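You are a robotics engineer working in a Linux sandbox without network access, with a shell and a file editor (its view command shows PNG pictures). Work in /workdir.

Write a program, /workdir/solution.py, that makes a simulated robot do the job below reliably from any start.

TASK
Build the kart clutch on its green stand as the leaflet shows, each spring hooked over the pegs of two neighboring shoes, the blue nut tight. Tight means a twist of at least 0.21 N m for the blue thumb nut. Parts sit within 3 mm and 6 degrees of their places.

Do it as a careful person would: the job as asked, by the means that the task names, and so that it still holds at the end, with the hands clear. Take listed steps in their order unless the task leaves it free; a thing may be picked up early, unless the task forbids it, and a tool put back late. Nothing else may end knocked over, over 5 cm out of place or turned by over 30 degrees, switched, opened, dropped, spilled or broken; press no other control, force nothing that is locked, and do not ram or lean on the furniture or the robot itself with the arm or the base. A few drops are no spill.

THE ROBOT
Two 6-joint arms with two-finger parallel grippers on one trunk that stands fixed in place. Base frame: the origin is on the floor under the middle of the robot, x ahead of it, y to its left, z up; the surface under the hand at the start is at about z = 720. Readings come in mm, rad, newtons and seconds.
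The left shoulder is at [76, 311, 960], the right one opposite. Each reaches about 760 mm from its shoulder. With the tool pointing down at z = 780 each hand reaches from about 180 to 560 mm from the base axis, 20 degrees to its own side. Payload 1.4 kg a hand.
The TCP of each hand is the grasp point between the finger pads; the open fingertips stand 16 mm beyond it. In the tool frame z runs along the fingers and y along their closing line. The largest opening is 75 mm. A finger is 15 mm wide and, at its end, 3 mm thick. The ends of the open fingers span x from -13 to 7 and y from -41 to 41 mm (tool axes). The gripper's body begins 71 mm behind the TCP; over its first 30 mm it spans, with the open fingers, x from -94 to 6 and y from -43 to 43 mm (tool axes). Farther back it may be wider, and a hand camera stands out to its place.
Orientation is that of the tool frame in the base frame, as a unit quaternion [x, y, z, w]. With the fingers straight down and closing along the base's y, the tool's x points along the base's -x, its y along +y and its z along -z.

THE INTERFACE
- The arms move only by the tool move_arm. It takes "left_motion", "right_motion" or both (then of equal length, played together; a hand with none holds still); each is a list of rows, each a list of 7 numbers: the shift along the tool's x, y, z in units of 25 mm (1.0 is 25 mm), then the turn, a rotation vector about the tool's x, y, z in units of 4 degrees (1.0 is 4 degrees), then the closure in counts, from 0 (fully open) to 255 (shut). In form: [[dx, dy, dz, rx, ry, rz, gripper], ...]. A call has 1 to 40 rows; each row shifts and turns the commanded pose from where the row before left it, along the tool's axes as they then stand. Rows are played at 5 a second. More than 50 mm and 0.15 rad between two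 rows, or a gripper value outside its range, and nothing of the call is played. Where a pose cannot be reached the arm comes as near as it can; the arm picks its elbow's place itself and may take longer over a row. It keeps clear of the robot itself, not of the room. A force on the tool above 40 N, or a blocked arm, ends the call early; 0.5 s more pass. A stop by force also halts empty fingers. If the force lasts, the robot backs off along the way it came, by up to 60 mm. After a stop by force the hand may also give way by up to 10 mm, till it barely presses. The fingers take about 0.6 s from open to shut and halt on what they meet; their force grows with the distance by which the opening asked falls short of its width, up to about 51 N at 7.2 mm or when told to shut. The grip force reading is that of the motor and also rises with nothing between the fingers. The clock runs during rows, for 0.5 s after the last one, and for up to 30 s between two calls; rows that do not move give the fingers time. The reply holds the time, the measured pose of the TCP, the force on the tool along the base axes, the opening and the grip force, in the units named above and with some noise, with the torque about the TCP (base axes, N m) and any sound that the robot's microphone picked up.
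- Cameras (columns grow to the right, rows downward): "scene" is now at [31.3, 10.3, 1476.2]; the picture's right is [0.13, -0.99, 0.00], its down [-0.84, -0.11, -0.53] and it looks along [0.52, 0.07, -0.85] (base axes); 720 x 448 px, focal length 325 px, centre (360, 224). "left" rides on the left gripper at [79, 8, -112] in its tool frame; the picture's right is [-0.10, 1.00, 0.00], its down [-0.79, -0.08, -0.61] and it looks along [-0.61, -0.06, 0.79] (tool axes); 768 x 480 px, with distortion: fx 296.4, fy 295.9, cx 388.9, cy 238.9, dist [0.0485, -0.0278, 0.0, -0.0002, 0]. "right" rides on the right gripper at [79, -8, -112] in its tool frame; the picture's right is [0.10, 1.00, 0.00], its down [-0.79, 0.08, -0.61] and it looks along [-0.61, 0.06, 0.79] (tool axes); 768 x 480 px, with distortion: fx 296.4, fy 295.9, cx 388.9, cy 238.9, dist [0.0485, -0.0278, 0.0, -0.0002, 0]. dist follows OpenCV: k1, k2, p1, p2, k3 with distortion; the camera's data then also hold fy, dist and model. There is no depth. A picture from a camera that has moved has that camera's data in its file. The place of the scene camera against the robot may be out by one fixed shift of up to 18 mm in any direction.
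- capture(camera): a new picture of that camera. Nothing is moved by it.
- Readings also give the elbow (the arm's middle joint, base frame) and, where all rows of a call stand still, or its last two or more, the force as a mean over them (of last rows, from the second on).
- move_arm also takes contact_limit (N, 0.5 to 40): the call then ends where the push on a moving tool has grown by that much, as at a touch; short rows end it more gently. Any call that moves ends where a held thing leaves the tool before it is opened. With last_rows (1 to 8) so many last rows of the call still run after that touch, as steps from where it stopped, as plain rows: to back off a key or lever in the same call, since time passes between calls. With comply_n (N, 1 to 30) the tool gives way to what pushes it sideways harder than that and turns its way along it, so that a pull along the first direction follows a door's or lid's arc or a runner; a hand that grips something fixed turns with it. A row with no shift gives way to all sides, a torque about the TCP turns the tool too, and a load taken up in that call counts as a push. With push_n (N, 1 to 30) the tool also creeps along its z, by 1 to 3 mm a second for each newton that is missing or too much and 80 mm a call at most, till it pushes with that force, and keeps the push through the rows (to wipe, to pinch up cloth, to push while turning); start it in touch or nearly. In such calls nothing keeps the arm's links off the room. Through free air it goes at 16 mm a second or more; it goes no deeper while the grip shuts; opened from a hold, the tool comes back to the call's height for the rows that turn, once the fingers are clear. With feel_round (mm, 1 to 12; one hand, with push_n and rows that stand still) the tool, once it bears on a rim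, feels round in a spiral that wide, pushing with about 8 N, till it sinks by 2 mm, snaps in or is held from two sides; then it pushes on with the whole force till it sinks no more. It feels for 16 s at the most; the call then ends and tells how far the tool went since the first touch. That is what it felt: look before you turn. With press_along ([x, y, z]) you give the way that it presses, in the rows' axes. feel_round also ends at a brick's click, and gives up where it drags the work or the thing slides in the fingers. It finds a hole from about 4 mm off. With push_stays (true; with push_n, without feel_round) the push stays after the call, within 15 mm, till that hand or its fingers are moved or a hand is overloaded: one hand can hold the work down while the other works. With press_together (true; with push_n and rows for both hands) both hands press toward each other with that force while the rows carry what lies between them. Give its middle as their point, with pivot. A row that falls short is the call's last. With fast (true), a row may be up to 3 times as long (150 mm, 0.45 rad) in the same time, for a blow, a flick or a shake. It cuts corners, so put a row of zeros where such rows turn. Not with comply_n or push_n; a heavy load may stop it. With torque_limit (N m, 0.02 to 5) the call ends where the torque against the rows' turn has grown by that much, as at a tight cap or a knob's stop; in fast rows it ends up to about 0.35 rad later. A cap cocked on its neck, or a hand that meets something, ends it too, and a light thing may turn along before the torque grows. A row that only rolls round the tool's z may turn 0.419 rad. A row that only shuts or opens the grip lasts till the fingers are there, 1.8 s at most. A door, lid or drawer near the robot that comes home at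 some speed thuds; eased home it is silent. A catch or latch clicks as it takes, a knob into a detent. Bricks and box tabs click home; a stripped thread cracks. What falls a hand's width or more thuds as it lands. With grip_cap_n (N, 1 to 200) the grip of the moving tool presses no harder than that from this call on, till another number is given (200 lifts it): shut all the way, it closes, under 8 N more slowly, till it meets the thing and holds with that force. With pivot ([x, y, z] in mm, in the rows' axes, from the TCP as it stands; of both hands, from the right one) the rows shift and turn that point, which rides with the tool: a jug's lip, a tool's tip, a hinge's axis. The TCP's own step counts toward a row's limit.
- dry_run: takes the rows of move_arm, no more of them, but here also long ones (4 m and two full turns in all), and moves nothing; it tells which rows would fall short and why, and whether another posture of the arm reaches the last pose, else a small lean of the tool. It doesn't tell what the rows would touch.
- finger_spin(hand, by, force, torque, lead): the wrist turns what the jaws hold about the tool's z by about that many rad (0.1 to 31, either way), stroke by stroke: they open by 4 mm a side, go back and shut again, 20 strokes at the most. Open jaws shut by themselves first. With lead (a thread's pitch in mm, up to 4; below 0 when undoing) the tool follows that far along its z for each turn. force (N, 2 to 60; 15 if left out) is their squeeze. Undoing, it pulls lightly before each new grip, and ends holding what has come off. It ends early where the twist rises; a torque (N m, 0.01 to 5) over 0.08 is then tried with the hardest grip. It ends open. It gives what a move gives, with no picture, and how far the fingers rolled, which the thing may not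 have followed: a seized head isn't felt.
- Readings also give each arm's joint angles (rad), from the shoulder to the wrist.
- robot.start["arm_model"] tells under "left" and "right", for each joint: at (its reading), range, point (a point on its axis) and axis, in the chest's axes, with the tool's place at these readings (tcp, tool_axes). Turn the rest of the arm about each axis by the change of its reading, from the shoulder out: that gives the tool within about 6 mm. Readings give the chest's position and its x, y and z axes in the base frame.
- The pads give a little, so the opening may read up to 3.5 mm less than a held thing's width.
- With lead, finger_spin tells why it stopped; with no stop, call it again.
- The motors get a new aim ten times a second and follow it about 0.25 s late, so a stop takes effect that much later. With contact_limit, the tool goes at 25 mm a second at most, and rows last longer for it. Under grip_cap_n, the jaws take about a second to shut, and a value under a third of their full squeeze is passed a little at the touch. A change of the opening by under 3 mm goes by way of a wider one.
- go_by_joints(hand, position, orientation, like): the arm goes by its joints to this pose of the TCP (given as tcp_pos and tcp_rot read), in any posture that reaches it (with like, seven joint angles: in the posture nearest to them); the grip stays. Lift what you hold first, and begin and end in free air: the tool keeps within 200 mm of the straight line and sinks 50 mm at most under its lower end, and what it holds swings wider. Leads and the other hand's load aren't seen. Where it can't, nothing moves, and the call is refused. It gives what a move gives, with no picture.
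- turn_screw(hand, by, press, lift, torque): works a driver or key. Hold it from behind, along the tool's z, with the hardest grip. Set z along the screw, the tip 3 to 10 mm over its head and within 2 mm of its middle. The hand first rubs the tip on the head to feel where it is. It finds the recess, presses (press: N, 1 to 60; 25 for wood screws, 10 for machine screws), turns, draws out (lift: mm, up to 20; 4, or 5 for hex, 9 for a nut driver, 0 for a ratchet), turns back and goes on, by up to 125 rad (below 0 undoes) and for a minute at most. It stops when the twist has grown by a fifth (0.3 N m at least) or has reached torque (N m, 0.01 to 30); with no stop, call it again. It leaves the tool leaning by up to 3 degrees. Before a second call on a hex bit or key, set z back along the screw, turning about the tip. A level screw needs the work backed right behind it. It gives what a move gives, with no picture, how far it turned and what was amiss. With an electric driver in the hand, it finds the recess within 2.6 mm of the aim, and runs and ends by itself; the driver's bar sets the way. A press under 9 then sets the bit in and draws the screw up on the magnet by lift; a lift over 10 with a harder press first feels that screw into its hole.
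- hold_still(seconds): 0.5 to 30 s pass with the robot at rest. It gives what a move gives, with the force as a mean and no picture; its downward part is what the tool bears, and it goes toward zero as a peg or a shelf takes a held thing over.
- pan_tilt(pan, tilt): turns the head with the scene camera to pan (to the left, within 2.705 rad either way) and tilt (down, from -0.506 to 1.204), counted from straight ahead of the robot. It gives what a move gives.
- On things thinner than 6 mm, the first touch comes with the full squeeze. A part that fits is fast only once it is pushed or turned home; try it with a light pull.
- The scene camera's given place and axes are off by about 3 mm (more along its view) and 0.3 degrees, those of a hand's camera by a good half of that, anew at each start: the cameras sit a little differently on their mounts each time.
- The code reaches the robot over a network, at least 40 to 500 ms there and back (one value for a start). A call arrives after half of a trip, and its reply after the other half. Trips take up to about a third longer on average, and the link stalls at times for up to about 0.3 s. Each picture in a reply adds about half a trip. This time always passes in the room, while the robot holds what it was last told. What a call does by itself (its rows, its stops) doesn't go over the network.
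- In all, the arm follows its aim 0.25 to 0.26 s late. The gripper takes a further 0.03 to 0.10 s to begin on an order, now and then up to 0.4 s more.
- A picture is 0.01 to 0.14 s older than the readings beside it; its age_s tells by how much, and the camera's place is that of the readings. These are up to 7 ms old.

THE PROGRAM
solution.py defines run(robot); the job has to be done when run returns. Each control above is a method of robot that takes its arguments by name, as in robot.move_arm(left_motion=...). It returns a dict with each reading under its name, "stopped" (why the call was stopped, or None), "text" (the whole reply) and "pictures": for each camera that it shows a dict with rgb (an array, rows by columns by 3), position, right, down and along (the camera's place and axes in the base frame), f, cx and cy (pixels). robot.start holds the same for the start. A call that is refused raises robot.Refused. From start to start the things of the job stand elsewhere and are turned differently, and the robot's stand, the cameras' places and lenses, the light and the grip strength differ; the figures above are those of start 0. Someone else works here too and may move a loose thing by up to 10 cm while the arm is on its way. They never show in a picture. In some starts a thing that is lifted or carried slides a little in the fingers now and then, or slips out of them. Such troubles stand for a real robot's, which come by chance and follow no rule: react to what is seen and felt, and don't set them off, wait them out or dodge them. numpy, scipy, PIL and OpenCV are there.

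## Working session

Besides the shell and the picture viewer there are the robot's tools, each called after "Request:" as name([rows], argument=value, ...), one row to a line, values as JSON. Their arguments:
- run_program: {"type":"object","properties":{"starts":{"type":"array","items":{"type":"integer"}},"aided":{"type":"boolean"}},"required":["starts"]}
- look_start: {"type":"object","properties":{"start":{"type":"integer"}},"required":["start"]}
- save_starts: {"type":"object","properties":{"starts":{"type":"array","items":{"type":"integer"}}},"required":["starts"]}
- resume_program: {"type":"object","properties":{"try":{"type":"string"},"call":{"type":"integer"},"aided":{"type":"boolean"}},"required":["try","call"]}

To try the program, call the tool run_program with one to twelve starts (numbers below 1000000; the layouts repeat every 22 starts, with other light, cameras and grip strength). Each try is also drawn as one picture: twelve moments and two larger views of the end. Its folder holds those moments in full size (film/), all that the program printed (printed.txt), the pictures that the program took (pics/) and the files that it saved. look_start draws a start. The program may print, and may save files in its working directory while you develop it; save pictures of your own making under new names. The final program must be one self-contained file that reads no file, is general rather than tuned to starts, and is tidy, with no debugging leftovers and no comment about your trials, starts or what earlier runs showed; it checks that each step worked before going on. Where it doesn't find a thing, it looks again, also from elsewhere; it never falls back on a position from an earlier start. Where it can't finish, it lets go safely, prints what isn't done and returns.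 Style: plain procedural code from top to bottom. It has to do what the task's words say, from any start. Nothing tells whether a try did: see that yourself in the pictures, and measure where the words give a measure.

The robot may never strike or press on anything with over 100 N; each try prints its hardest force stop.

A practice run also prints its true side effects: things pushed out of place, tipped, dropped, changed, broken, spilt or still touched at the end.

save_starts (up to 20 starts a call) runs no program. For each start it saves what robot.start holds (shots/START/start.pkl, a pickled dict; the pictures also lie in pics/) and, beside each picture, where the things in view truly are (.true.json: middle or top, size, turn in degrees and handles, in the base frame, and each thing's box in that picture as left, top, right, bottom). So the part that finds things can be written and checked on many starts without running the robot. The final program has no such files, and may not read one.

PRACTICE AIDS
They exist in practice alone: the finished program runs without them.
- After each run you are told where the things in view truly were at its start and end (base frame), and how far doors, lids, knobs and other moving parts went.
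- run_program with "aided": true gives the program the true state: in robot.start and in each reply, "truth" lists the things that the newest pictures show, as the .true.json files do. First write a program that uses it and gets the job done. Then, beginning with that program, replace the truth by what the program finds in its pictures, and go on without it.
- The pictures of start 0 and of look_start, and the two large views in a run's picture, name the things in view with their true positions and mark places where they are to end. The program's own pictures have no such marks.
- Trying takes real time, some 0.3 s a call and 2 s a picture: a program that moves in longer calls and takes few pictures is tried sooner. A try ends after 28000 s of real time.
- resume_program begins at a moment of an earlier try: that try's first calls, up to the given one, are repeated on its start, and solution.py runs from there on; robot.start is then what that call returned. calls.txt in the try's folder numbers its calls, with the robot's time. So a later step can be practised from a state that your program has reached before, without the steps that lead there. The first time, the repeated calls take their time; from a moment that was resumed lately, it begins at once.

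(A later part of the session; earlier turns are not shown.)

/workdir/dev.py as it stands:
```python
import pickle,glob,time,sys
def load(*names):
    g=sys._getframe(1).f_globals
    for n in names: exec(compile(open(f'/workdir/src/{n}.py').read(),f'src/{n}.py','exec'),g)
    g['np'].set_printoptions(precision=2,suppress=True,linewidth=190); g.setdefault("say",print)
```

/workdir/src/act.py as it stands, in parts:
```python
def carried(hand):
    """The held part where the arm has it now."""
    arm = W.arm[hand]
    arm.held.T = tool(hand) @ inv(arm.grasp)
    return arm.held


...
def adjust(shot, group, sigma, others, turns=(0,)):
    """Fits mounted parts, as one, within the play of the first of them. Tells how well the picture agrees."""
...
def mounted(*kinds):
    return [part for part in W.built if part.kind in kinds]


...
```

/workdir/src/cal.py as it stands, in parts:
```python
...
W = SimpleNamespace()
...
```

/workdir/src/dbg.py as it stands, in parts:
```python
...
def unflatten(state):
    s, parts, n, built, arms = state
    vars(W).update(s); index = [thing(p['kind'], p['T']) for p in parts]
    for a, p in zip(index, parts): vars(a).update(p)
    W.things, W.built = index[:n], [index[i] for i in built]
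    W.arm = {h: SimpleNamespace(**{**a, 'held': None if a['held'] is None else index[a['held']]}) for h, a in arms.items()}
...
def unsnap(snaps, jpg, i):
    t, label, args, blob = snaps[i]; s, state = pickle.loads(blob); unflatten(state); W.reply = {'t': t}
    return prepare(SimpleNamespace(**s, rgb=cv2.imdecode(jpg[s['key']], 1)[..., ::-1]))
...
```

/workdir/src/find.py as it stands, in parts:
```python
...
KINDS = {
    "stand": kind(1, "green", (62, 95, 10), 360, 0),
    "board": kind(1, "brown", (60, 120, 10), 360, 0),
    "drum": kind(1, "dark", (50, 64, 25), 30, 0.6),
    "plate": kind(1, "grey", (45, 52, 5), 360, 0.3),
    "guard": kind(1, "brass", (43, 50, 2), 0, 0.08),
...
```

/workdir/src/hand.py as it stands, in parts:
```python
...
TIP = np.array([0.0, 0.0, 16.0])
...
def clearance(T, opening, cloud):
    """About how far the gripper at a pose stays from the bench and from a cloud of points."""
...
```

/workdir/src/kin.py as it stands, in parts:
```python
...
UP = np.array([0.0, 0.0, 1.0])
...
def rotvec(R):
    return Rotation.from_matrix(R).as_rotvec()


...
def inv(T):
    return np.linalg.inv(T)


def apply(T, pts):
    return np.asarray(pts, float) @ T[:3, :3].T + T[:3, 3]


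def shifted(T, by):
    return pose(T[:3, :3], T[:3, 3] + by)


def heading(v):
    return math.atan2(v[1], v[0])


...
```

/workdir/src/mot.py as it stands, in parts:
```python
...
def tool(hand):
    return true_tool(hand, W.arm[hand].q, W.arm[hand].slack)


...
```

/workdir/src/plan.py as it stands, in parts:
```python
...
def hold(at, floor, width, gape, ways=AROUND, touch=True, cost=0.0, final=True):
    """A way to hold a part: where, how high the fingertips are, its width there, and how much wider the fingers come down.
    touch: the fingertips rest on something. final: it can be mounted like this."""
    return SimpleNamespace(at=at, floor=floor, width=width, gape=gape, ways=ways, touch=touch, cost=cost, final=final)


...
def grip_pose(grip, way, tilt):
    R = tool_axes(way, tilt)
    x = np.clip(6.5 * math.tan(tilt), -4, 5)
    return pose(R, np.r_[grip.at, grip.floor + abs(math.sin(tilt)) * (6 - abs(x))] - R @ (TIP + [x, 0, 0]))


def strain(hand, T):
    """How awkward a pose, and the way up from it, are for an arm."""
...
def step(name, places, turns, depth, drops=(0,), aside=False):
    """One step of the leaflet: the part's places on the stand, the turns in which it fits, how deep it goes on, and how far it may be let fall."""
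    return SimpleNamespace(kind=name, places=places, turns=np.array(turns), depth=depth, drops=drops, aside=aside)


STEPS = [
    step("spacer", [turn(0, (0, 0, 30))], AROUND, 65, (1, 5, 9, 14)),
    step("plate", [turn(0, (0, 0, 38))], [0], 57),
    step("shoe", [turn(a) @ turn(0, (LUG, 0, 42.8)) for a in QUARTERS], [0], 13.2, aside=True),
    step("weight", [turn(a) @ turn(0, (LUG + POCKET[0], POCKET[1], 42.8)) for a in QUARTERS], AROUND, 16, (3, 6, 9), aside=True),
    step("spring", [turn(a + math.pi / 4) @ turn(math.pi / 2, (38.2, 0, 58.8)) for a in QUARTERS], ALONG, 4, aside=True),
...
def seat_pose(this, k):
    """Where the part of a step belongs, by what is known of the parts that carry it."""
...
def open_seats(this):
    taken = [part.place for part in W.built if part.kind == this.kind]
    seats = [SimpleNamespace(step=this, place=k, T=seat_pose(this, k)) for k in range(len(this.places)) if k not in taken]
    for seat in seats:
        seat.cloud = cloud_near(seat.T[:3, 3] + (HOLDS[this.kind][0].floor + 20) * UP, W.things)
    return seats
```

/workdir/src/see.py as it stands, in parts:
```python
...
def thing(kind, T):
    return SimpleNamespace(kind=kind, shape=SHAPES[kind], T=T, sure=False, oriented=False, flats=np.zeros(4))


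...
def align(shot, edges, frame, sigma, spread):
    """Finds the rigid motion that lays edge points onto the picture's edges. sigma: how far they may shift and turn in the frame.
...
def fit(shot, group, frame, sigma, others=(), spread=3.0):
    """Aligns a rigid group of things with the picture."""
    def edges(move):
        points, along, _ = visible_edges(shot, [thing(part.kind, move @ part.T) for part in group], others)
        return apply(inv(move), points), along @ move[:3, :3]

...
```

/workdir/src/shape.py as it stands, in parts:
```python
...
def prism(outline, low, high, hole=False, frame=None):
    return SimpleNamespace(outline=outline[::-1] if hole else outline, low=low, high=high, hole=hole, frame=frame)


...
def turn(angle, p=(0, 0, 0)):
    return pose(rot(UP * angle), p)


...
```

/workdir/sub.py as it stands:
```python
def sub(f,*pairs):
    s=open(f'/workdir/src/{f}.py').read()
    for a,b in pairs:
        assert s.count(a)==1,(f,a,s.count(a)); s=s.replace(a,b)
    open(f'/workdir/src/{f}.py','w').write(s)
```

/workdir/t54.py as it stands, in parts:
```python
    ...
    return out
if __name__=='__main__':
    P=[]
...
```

View /workdir/v/a.png

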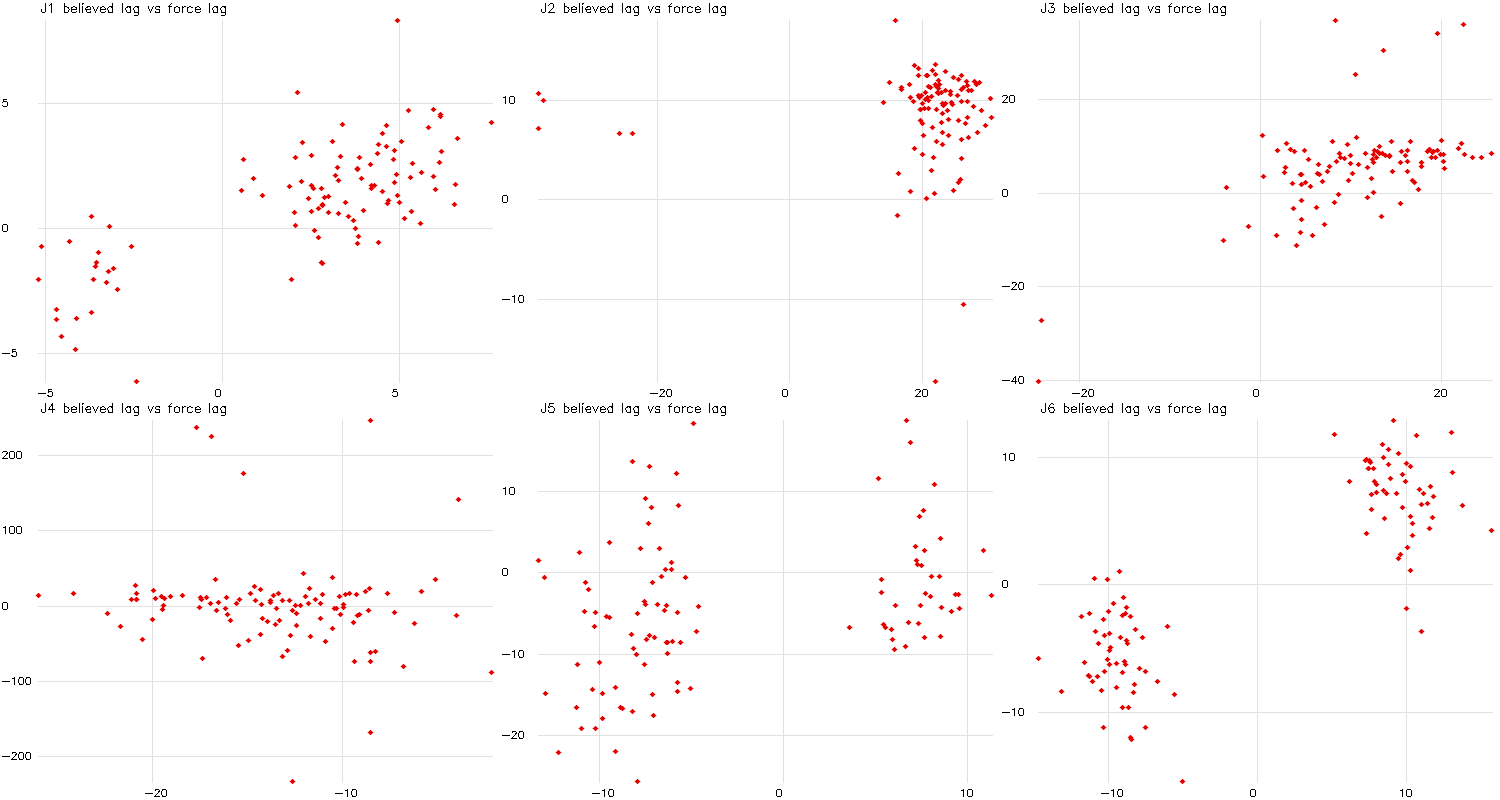

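```bash
cd /workdir && cat > t56.py <<'E'
import sys,pickle,glob
from dev import *
load('kin','cal','shape','hand','see','find','mot','know','plan','act','dbg')
for f in sorted(glob.glob(f'runs/{sys.argv[1]}/snaps.pkl')):
    S,J=pickle.load(open(f,'rb'));out=[]
    for t,label,args,blob in S:
        if label!='seated': continue
        s,state=pickle.loads(blob);unflatten(state)
        P=mounted('plate')
        if P:
            R=inv(W.built[0].T)@P[0].T; out.append('%.1f'%math.degrees(heading(R[:,0])));last=(math.degrees(heading(W.built[0].T[:,0])),R[:3,3],[(np.r_[D[:3,3],math.degrees(heading(D[:,0]))]).round(1) for p in mounted('shoe') for D in [inv(seat_pose(STEPS[2],p.place))@p.T]])
    if out: print(f[5:-10],' '.join(out),'\n    ',*last)
E
python3 t56.py '016*'; python3 - <<'E'
import re,glob,numpy as np,collections
np.set_printoptions(precision=2,suppress=True,linewidth=200)
nums=lambda s:[float(x) for x in re.findall(r'-?\d+\.\d*(?:e-?\d+)?|-?\d+',s)]
R=collections.defaultdict(list)
for f in sorted(glob.glob('/workdir/runs/016*/log.txt')):
    for l in open(f):
        w=l.split()
        if len(w)<3: continue
        if w[1]=='pick': kind=w[2];n=0
        if w[1]=='held':
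            x=nums(l)[1:8]; R[kind,min(n,1)].append(x); n+=1
            if n>1 and kind!='weight' and (max(map(abs,x[1:4]))>1.4 or max(map(abs,x[4:]))>1.3): print(f[14:-8],kind,l.strip())
for k,v in sorted(R.items()): print(k,len(v),np.mean(v,0),np.std(v,0))
E
```

```text
016_start1 -1.2 0.8 -0.3 -2.0 -2.1 -2.0 -2.2 -2.1 -2.2 -2.0 -2.5 -2.9 -3.3 -3.3 -3.3 -3.3 -3.3 
     -92.34130108324676 [-0.17  0.43 39.28] [array([ 0.1, -0.1,  0.4, -0.5]), array([ 0.8,  0.2,  0.1, -4.5]), array([0.9, 0.7, 0.5, 0.7]), array([-1. ,  0.8,  0.8,  1.9])]
016_start11 -0.1 -0.4 0.3 1.0 1.0 -0.1 -0.6 -1.0 -0.1 0.2 0.7 1.5 0.3 
     -89.98907631458906 [ 0.85 -0.63 39.3 ] [array([1.8, 0.4, 0.9, 1.5]), array([ 0.3, -0.9,  0.9, -0.7]), array([0. , 1.6, 0.6, 0.5]), array([-0.7,  0.7,  1.2,  2. ])]
016_start14 -0.7 0.1 -0.3 -3.5 -3.7 -3.3 -3.3 -5.2 -5.5 -5.6 -6.0 -5.8 -6.0 -6.0 -6.0 -6.0 -6.0 
     -88.69133156857802 [ 0.46  0.31 38.82] [array([ 1.1, -1. ,  0.7, -4.6]), array([-0.4,  1.3,  0.8, -0.6]), array([ 0.7, -0.1,  0.7,  0. ]), array([ 0.2, -1.2,  0.3, -0.6])]
016_start17 -1.3 -3.7 -3.2 -2.6 -3.0 -3.3 -3.0 -3.8 
     -90.91793225222118 [ 0.88 -0.4  39.21] [array([ 1.1,  0.7,  0.6, -0.6]), array([ 0.3,  0.1,  0.2, -0.4]), array([ 0.1, -0.8,  0.1, -0. ]), array([ 0.2,  0.3,  0.1, -1.2])]
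016_start2 0.6 0.9 1.7 1.7 -2.0 -2.9 -4.2 -4.3 -4.8 -4.8 -4.7 -4.9 -6.1 -6.1 
     -92.34341906518137 [ 1.93 -0.69 39.03] [array([ 0.8, -0.4,  0. , -0.9]), array([ 0.1, -0.7,  0.3, -2.6]), array([-0.9,  1.7,  0.6, -1.5]), array([ 0.5,  0.8,  0.2, -1.1])]
016_start5 0.1 2.1 0.0 0.4 0.8 1.0 1.5 1.2 0.9 0.8 0.7 0.5 -0.0 -0.0 -0.0 -0.0 -0.0 
     -90.2803187118269 [ 0.9   0.08 39.71] [array([ 1.6, -1.2,  0.5, -0.8]), array([ 1.2,  1. ,  0.9, -4.8]), array([ 0. , -0.9,  0.2, -0. ]), array([-0.6,  1.2,  0.9, -0.3])]
016_start1 spacer 164   held 0.48 [-1.64 -1.15 -0.08] [-0.06  0.24  0.  ] opening 28.3
016_start1 spacer 180   held 0.55 [ 1.89  1.12 -0.23] [-0.06  0.54 -0.  ] opening 28.3
016_start1 bush 1268   held 0.49 [ 1.92 -0.1  -0.36] [-0.25 -0.31 -0.  ] opening 23.5
016_start1 bush 1292   held 0.80 [-1.75  0.33  1.41] [0.15 0.93 0.  ] opening 23.5
016_start1 drum 1383   held 0.41 [-2.65 -0.63 -0.25] [ 0.05  0.72 -0.95] opening 38.3
016_start11 spacer 173   held 0.55 [ 1.79 -0.18 -1.18] [-0.06  0.53  0.  ] opening 28.1
016_start11 shoe 288   held 0.59 [-0.79  0.03  1.09] [-0.27  1.53 -0.12] opening 30.4
016_start11 spring 884   held 0.64 [ 0.21 -0.36 -0.2 ] [ 0.01  0.1  -1.4 ] opening 6.6
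016_start11 bush 1188   held 0.44 [-1.48 -0.08  0.87] [-0.24  0.89  0.  ] opening 23.9
016_start11 bush 1372   held 0.50 [ 1.89 -0.09  0.34] [ 0.12  2.01 -0.  ] opening 24.2
016_start11 bush 1397   held 0.54 [-1.13  0.2   1.05] [-0.01  1.37 -0.  ] opening 24.2
016_start14 spacer 199   held 0.52 [ 0.54  0.11 -1.21] [ 0.13  1.74 -0.  ] opening 28.6
016_start14 spring 1394   held 0.68 [-0.01  0.75 -0.06] [-0.02  0.32  1.78] opening 6.4
016_start14 bush 1588   held 0.66 [-2.05  0.25  1.17] [ 0.29  1.75 -0.  ] opening 23.9
016_start14 washer 1730   held 0.79 [ 1.81 -0.37 -0.66] [0.02 1.4  0.  ] opening 27.7
016_start14 washer 1737   held 0.73 [-2.12  0.1   0.44] [ 0.11 -0.95  0.  ] opening 27.7
016_start17 spacer 172   held 0.53 [-2.12  0.02  0.15] [ 0.03 -0.26 -0.  ] opening 28.0
016_start17 spacer 182   held 0.36 [-2.02  3.28 -0.02] [ 0.   0.2 -0. ] opening 28.0
016_start17 plate 321   held 0.59 [-0.09 -0.04 -2.26] [ 0.01 -0.11  0.93] opening 27.6
016_start17 plate 439   held 0.58 [-0.09  0.17 -1.18] [0.   0.26 2.76] opening 27.5
016_start17 plate 600   held 0.69 [ 0.13 -0.04 -3.46] [-0.21  0.12  0.36] opening 26.9
016_start2 spring 1140   held 0.69 [ 1.94  0.6  -0.06] [-0.02 -0.03  2.31] opening 6.8
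016_start2 spring 1193   held 0.58 [-0.37 -0.67  0.32] [-0.01 -0.38 -2.33] opening 6.6
016_start2 spring 1390   held 0.49 [-0.28 -0.34  0.04] [ 0.01  0.11 -1.43] opening 6.8
016_start5 spring 1383   held 0.70 [-0.09  0.55  0.22] [-0.01 -0.05  1.36] opening 6.9
016_start5 bush 1556   held 0.67 [-4.93 -0.08  1.41] [0.22 0.5  0.  ] opening 24.0
016_start5 drum 1653   held 0.39 [-1.85 -0.67 -0.3 ] [ 0.24  0.77 -1.1 ] opening 38.4
016_start5 drum 1714   held 0.52 [ 1.8  -0.02  0.04] [-0.21  1.01  0.54] opening 38.1
('bush', 0) 8 [ 0.66  0.49 -0.04 -0.34  0.1   0.15  0.  ] [0.05 2.11 0.26 1.12 0.14 1.16 0.  ]
('bush', 1) 57 [ 0.57 -0.28 -0.02  0.11 -0.05  0.26  0.  ] [0.08 0.97 0.19 0.6  0.18 0.55 0.  ]
('drum', 0) 3 [ 0.63 -1.15 -0.05 -0.8  -0.22 -0.37 -0.03] [0.03 0.87 0.13 1.49 0.01 0.89 0.01]
('drum', 1) 16 [ 0.52 -0.06 -0.05 -0.09  0.01  0.24  0.01] [0.09 0.97 0.24 0.2  0.11 0.47 0.48]
('guard', 0) 7 [ 0.61  0.3  -0.07 -0.5   0.01  0.26  0.  ] [0.07 0.89 0.07 0.4  0.04 0.26 0.  ]
('guard', 1) 49 [ 0.64 -0.03  0.01  0.02 -0.   -0.13  0.  ] [0.05 0.08 0.02 0.03 0.07 0.2  0.  ]
('nut', 0) 5 [ 0.81  1.87 -0.14  0.38  0.05  0.16  0.  ] [0.02 3.36 0.13 0.88 0.13 0.63 0.  ]
('nut', 1) 10 [ 0.82 -0.18  0.02  0.14  0.04  0.12  0.  ] [0.02 0.3  0.09 0.27 0.09 0.12 0.  ]
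('plate', 0) 8 [ 0.6  -0.23  0.05 -0.21  0.02  0.05  0.09] [0.07 1.46 0.16 0.26 0.15 0.25 0.19]
('plate', 1) 29 [ 0.6  -0.02  0.01 -0.24 -0.02  0.01  0.15] [0.05 0.06 0.05 0.77 0.07 0.14 0.55]
('shoe', 0) 48 [ 0.76 -0.62  0.09  0.17 -0.   -0.62  0.01] [0.06 1.47 0.15 0.7  0.11 0.7  0.6 ]
('shoe', 1) 88 [ 0.71 -0.14  0.    0.14 -0.03 -0.09 -0.  ] [0.09 0.27 0.05 0.28 0.09 0.44 0.19]
('spacer', 0) 6 [ 0.64  0.26 -0.09 -0.6   0.02  0.31  0.  ] [0.07 1.81 0.16 0.32 0.02 0.33 0.  ]
('spacer', 1) 21 [ 0.54 -0.18  0.14 -0.05 -0.01  0.3   0.  ] [0.1  0.98 0.79 0.51 0.07 0.52 0.  ]
('spring', 0) 35 [ 0.75 -0.23  0.15  0.21  0.01 -0.28  0.21] [0.05 1.55 0.2  0.28 0.01 0.22 0.4 ]
('spring', 1) 64 [ 0.69 -0.07  0.05  0.1  -0.   -0.09  0.07] [0.07 0.33 0.24 0.2  0.02 0.18 0.69]
('washer', 0) 5 [ 0.72  2.75  0.24 -0.14 -0.05  0.34  0.  ] [0.07 3.27 0.2  0.87 0.21 0.88 0.  ]
('washer', 1) 20 [ 0.75 -0.1  -0.01 -0.01  0.01  0.1   0.  ] [0.05 0.88 0.18 0.38 0.1  0.43 0.  ]
('weight', 0) 28 [ 0.62 -0.82  0.11 -0.12 -0.01  0.03  0.  ] [0.36 3.03 0.36 0.27 0.04 0.22 0.  ]
('weight', 1) 95 [ 0.53 -0.84 -0.26 -0.03  0.01  0.01  0.  ] [0.28 3.67 2.11 0.22 0.06 0.23 0.  ]
```

```bash
cd /workdir && cat > t57.py <<'E'
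import sys,pickle,glob
from dev import *
load('kin','cal','shape','hand','see','find','mot','know','plan','act','dbg')
say=show=snap=lambda *a,**k:None
for f in sorted(sum([glob.glob(f'runs/{p}/snaps.pkl') for p in sys.argv[1].split(',')],[])):
    S,J=pickle.load(open(f,'rb'));print(f)
    for i,(t,label,args,blob) in enumerate(S):
        if label!='seated': continue
        shot=unsnap(S,J,i)
        P=mounted('plate')
        if not P or mounted('guard'): continue
        st=W.built[0]
        for _ in range(3):
            adjust(shot,mounted("plate"),[.1,.1,.1,1e-3,1e-3,.05],W.built)
            for shoe in mounted('shoe'): adjust(shot,[shoe]+[p for p in mounted('weight') if p.place==shoe.place],[.8,.8,.1,1e-3,1e-3,.04],W.built)
        ys={p.place:math.degrees(heading((inv(st.T@STEPS[2].places[p.place])@p.T)[:,0])) for p in mounted('shoe')}
        print('  %4d %-7s%d plate %5.1f'%(t,W.built[-1].kind,W.built[-1].place,math.degrees(heading((inv(st.T)@P[0].T)[:,0]))),' '.join('%5.1f'%ys[k] if k in ys else '     ' for k in range(4)))
E
python3 t57.py 016_start2,016_start14,016_start1,016_start5
```

```text
runs/016_start1/snaps.pkl
   252 plate  0 plate  -1.1                        
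   292 shoe   0 plate  -0.1  -0.1                  
   367 shoe   3 plate  -1.2  -0.9               1.6
   470 shoe   2 plate  -6.0  -2.6        -1.9  -0.6
   561 shoe   1 plate  -2.6  -2.9  -2.2  -2.1   0.1
   610 weight 1 plate  -2.0  -2.6  -1.0  -2.0  -0.4
   678 weight 0 plate  -1.8  -4.2  -0.7  -1.7  -0.2
   721 weight 3 plate  -3.3  -3.1  -0.9  -1.4  -6.3
   854 weight 2 plate  -2.2  -3.9  -0.8  -2.0  -6.2
   943 spring 3 plate  -1.9  -2.5  -1.0  -2.5  -6.1
  1038 spring 0 plate  -2.3  -2.9  -1.1  -2.7  -6.7
  1132 spring 2 plate  -3.1  -4.1  -1.8  -3.4  -7.5
  1237 spring 1 plate  -3.8  -4.1  -1.4  -2.5  -7.6
  1296 bush   0 plate  -2.9  -3.5  -2.1  -2.9  -7.4
runs/016_start14/snaps.pkl
   279 plate  0 plate  -0.8                        
   329 shoe   3 plate   0.2                     0.6
   372 shoe   1 plate  -0.5        -0.5         0.7
   522 shoe   2 plate  -2.7        -3.7  -3.4  -3.9
   613 shoe   0 plate  -4.4  -3.4  -3.7  -3.0  -2.7
   670 weight 0 plate  -3.6  -3.9  -3.7  -2.7  -2.7
   779 weight 2 plate  -3.8  -3.7  -3.5  -5.6  -2.4
  1126 weight 1 plate  -5.4  -5.6  -5.0  -7.4  -4.3
  1199 weight 3 plate  -5.6  -6.3  -5.4  -7.9  -9.5
  1250 spring 3 plate  -6.1  -5.6  -5.5  -7.7  -9.4
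  1302 spring 0 plate  -6.2  -6.6  -5.8  -8.4 -10.0
  1400 spring 2 plate  -7.1  -7.2  -6.2  -6.3 -10.4
  1505 spring 1 plate  -6.1  -5.9  -6.5  -6.0 -10.4
  1593 bush   0 plate  -6.9  -6.8  -6.5  -6.9 -10.1
runs/016_start2/snaps.pkl
   242 plate  0 plate   0.6                        
   285 shoe   3 plate  -0.6                     2.5
   330 shoe   0 plate   1.1   1.1               2.9
   380 shoe   1 plate   1.7   1.4   2.1         3.9
   527 shoe   2 plate  -3.3  -2.1  -2.3  -2.4  -1.8
   866 weight 0 plate  -3.0  -6.8  -2.9  -3.1  -2.6
   922 weight 3 plate  -4.2  -8.0  -3.5  -3.9  -3.3
   965 weight 2 plate  -4.1  -7.9  -4.1  -4.2  -3.7
  1012 weight 1 plate  -5.2  -8.2  -6.2  -4.3  -4.8
  1054 spring 0 plate  -5.2  -8.7  -5.7  -4.8  -4.3
  1145 spring 3 plate  -5.0  -7.2  -5.8  -5.1  -5.4
  1198 spring 2 plate  -5.1  -8.3  -5.5  -5.6  -5.9
  1395 spring 1 plate  -5.3  -8.8  -7.8  -7.3  -7.7
  1493 bush   0 plate  -6.4  -8.9  -7.4  -8.0  -7.3
runs/016_start5/snaps.pkl
   240 plate  0 plate   0.1                        
   301 shoe   3 plate   1.5                     2.4
   394 shoe   2 plate   1.1               0.3   0.7
   815 shoe   0 plate   0.0  -0.5         1.2   1.6
   942 shoe   1 plate   1.2  -0.5   1.7   1.3   3.2
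  1002 weight 0 plate   0.8   0.4   1.6   1.4   1.9
  1062 weight 3 plate   1.5   0.8   3.2   2.6   1.2
  1109 weight 2 plate   2.6   1.5   2.9  -2.5   1.1
  1201 weight 1 plate   2.0   1.4   2.7  -2.8   1.4
  1256 spring 3 plate   2.5   1.5   2.8  -2.8   1.6
  1303 spring 0 plate   1.9   0.7   2.5  -3.5   1.1
  1388 spring 2 plate   0.8  -0.6   1.5  -4.4  -0.2
  1500 spring 1 plate  -0.7  -1.8  -0.5  -4.8  -0.5
  1561 bush   0 plate  -0.1  -2.3  -0.1  -5.8  -0.6
```

```bash
cd /workdir && cat > t58.py <<'E'
import sys,pickle,glob
from dev import *
load('kin','cal','shape','hand','see','find','mot','know','plan','act','job','dbg')
for run,t0,k in (('016_start5',474,2),('016_start2',1285,4)):
    CK=pickle.load(open(f'runs/{run}/dev.pkl','rb'))[0]
    for c in CK:
        n,r,state=pickle.loads(c)
        if abs(r['t']-t0)<1.2: break
    unflatten(state);W.reply=r
    hand=[h for h,a in W.arm.items() if a.held][0];arm=W.arm[hand]
    seats=open_seats(STEPS[k]);print(run,r['t'],hand,arm.mountable,math.degrees(arm.tilt))
    for way in arm.hold.ways:
        G=grip_pose(arm.hold,way,arm.tilt)
        if abs(rotvec((inv(G)@arm.grasp)[:3,:3])).max()<.3: break
    D=inv(G)@arm.grasp;print(D[:3,3],np.degrees(rotvec(D[:3,:3])))
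    for g in (G,arm.grasp):
        for seat in seats:
            for a in seat.step.turns:
                T=seat.T@turn(a)@g;print('  ',seat.place,strain(hand,T),clearance(shifted(T,2.5*UP),arm.hold.width+4,seat.cloud))
E
python3 t58.py
```

```text
016_start5 473.5 right True 12.000000000000002
[-2.44 -0.17 -0.32] [0.12 1.14 0.44]
   0 1.5557217262870164 9.136200073746704
   1 inf 9.360077135385518
   0 inf 8.06291197244833
   1 inf 8.51856714646065
016_start2 1284.6 left True 24.000000000000004
[-2.21 -0.07  0.9 ] [0.41 0.38 0.89]
   1 inf -1.9310359464478477
   1 0.13490306508394073 1.586663515353509
   1 inf -0.7742070873251397
   1 0.1391036801899592 -0.2267206714522576
```

```bash
cd /workdir && cp -r src src_016 && python3 - <<'E'
from sub import sub
sub('see',('''def align(shot, edges, frame, sigma, spread):
    """Finds the rigid motion that lays edge points onto the picture's edges. sigma: how far they may shift and turn in the frame.
    Returns the motion and the share of the points that agree."""
    x, move = np.zeros(6), np.eye(4)
''','''def align(shot, edges, frame, sigma, spread, move=np.eye(4)):
    """Finds the rigid motion that lays edge points onto the picture's edges. sigma: how far they may shift and turn in the frame.
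    move: the motion to begin with. Returns the motion and the share of the points that agree."""
    first = inv(frame) @ move @ frame
    x = np.r_[first[:3, 3], rotvec(first[:3, :3])]
'''),('def fit(shot, group, frame, sigma, others=(), spread=3.0):','def fit(shot, group, frame, sigma, others=(), spread=3.0, start=np.eye(4)):'),
('edges, frame, sigma, spread)\n\n\ndef measure_mount','edges, frame, sigma, spread, start)\n\n\ndef measure_mount'))
sub('shape',('''def prism(outline, low, high, hole=False, frame=None):
    return SimpleNamespace(outline=outline[::-1] if hole else outline, low=low, high=high, hole=hole, frame=frame)''','''def prism(outline, low, high, hole=False, rounded=False, frame=None):
    return SimpleNamespace(outline=outline[::-1] if hole else outline, low=low, high=high, hole=hole, rounded=rounded, frame=frame)'''),
('*out[i], *UP, 0])','*out[i], *UP, p.rounded])'),('*out[i], *-UP, 0])','*out[i], *-UP, p.rounded])'))
E
cat > t59.py <<'E'
import sys,pickle,glob,re
from dev import *
load('kin','cal','shape','hand','see','find','mot','know','plan','act','dbg')
say=snap=lambda *a,**k:None
nums=lambda s:[float(x) for x in re.findall(r'-?\d+\.\d*(?:e-?\d+)?|-?\d+',s)]
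import collections
def firsts(pat='016*'):
    R=collections.defaultdict(list)
    for f in sorted(glob.glob(f'runs/{pat}/snaps.pkl')):
        S,J=pickle.load(open(f,'rb'))
        grips=[(int(l.split()[0]),nums(l)[-3:]) for l in open(f.replace('snaps.pkl','log.txt')) if l.split()[1:2]==['grip']]
        for t,g in grips:
            i=[i for i,s in enumerate(S) if s[1]=='held' and t<s[0]<t+5]
            if not i: continue
            shot=unsnap(S,J,i[0]);hand=shot.hand;arm=W.arm[hand]
            if not arm.standing: continue
            part=carried(hand);g=np.array(g)
            T=tool(hand);frame=turn(heading(T[:,1])-math.pi/2,apply(T,TIP))
            d=-(g@frame[:3,0])*frame[:3,0]-UP*(g[2] if not arm.hold.touch else 0)
            R[part.kind].append(dict(shot=shot,T=shifted(part.T,d),frame=frame,tilt=math.degrees(arm.tilt),name=f[9:-10]+' %d'%t,g=g))
    return R
if __name__=='__main__':
    R=firsts();pickle.dump(dict(R),open('g/firsts.pkl','wb'))
    for kind,v in R.items():
        O=[]
        for c in v:
            if kind=='weight' and c['tilt']<0: continue
            spin=.03 if KINDS[kind].period else 1e-3
            m,a=fit(c['shot'],[thing(kind,c['T'])],c['frame'],[3,1,.05,.002,.002,spin],spread=3)
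            m2,a2=fit(c['shot'],[thing(kind,c['T'])],c['frame'],[3,1,5,.002,.002,spin],spread=1.5,start=m)
            D,D2=[inv(c['frame'])@x@c['frame'] for x in (m,m2)]
            O.append([a,D[0,3],D[1,3],a2,D2[0,3],D2[2,3]])
        print(kind,len(O),'tight: agree x y | free: agree x z',np.mean(O,0),np.std(O,0))
E
python3 t59.py
```

```text
spacer 6 tight: agree x y | free: agree x z [ 0.61 -0.18 -0.    0.65  1.39 -1.17] [0.06 0.68 0.18 0.06 1.49 0.78]
plate 8 tight: agree x y | free: agree x z [ 0.59 -0.33  0.05  0.59 -0.1  -0.22] [0.08 1.01 0.16 0.07 0.67 0.26]
shoe 48 tight: agree x y | free: agree x z [0.73 0.22 0.07 0.75 0.25 0.26] [0.07 1.54 0.32 0.06 0.45 0.96]
weight 21 tight: agree x y | free: agree x z [ 0.8   1.69  0.14  0.84  2.01 -0.28] [0.15 1.44 0.38 0.1  2.45 2.89]
spring 35 tight: agree x y | free: agree x z [0.74 0.42 0.12 0.75 0.01 0.74] [0.05 0.66 0.24 0.05 0.72 0.92]
bush 8 tight: agree x y | free: agree x z [ 0.59  0.31 -0.03  0.65  0.81 -0.18] [0.06 0.31 0.21 0.04 1.19 1.39]
guard 7 tight: agree x y | free: agree x z [ 0.57  0.03 -0.16  0.6   0.57 -0.65] [0.1  0.43 0.12 0.07 0.14 0.52]
drum 3 tight: agree x y | free: agree x z [ 0.58 -0.19 -0.06  0.6  -0.03 -0.36] [0.05 0.22 0.08 0.04 0.15 0.14]
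washer 5 tight: agree x y | free: agree x z [0.66 2.26 0.18 0.69 1.78 0.66] [0.12 0.33 0.3  0.11 2.2  1.67]
nut 5 tight: agree x y | free: agree x z [ 0.8   0.42 -0.19  0.81 -0.04  0.45] [0.02 0.13 0.1  0.02 0.34 0.34]
```

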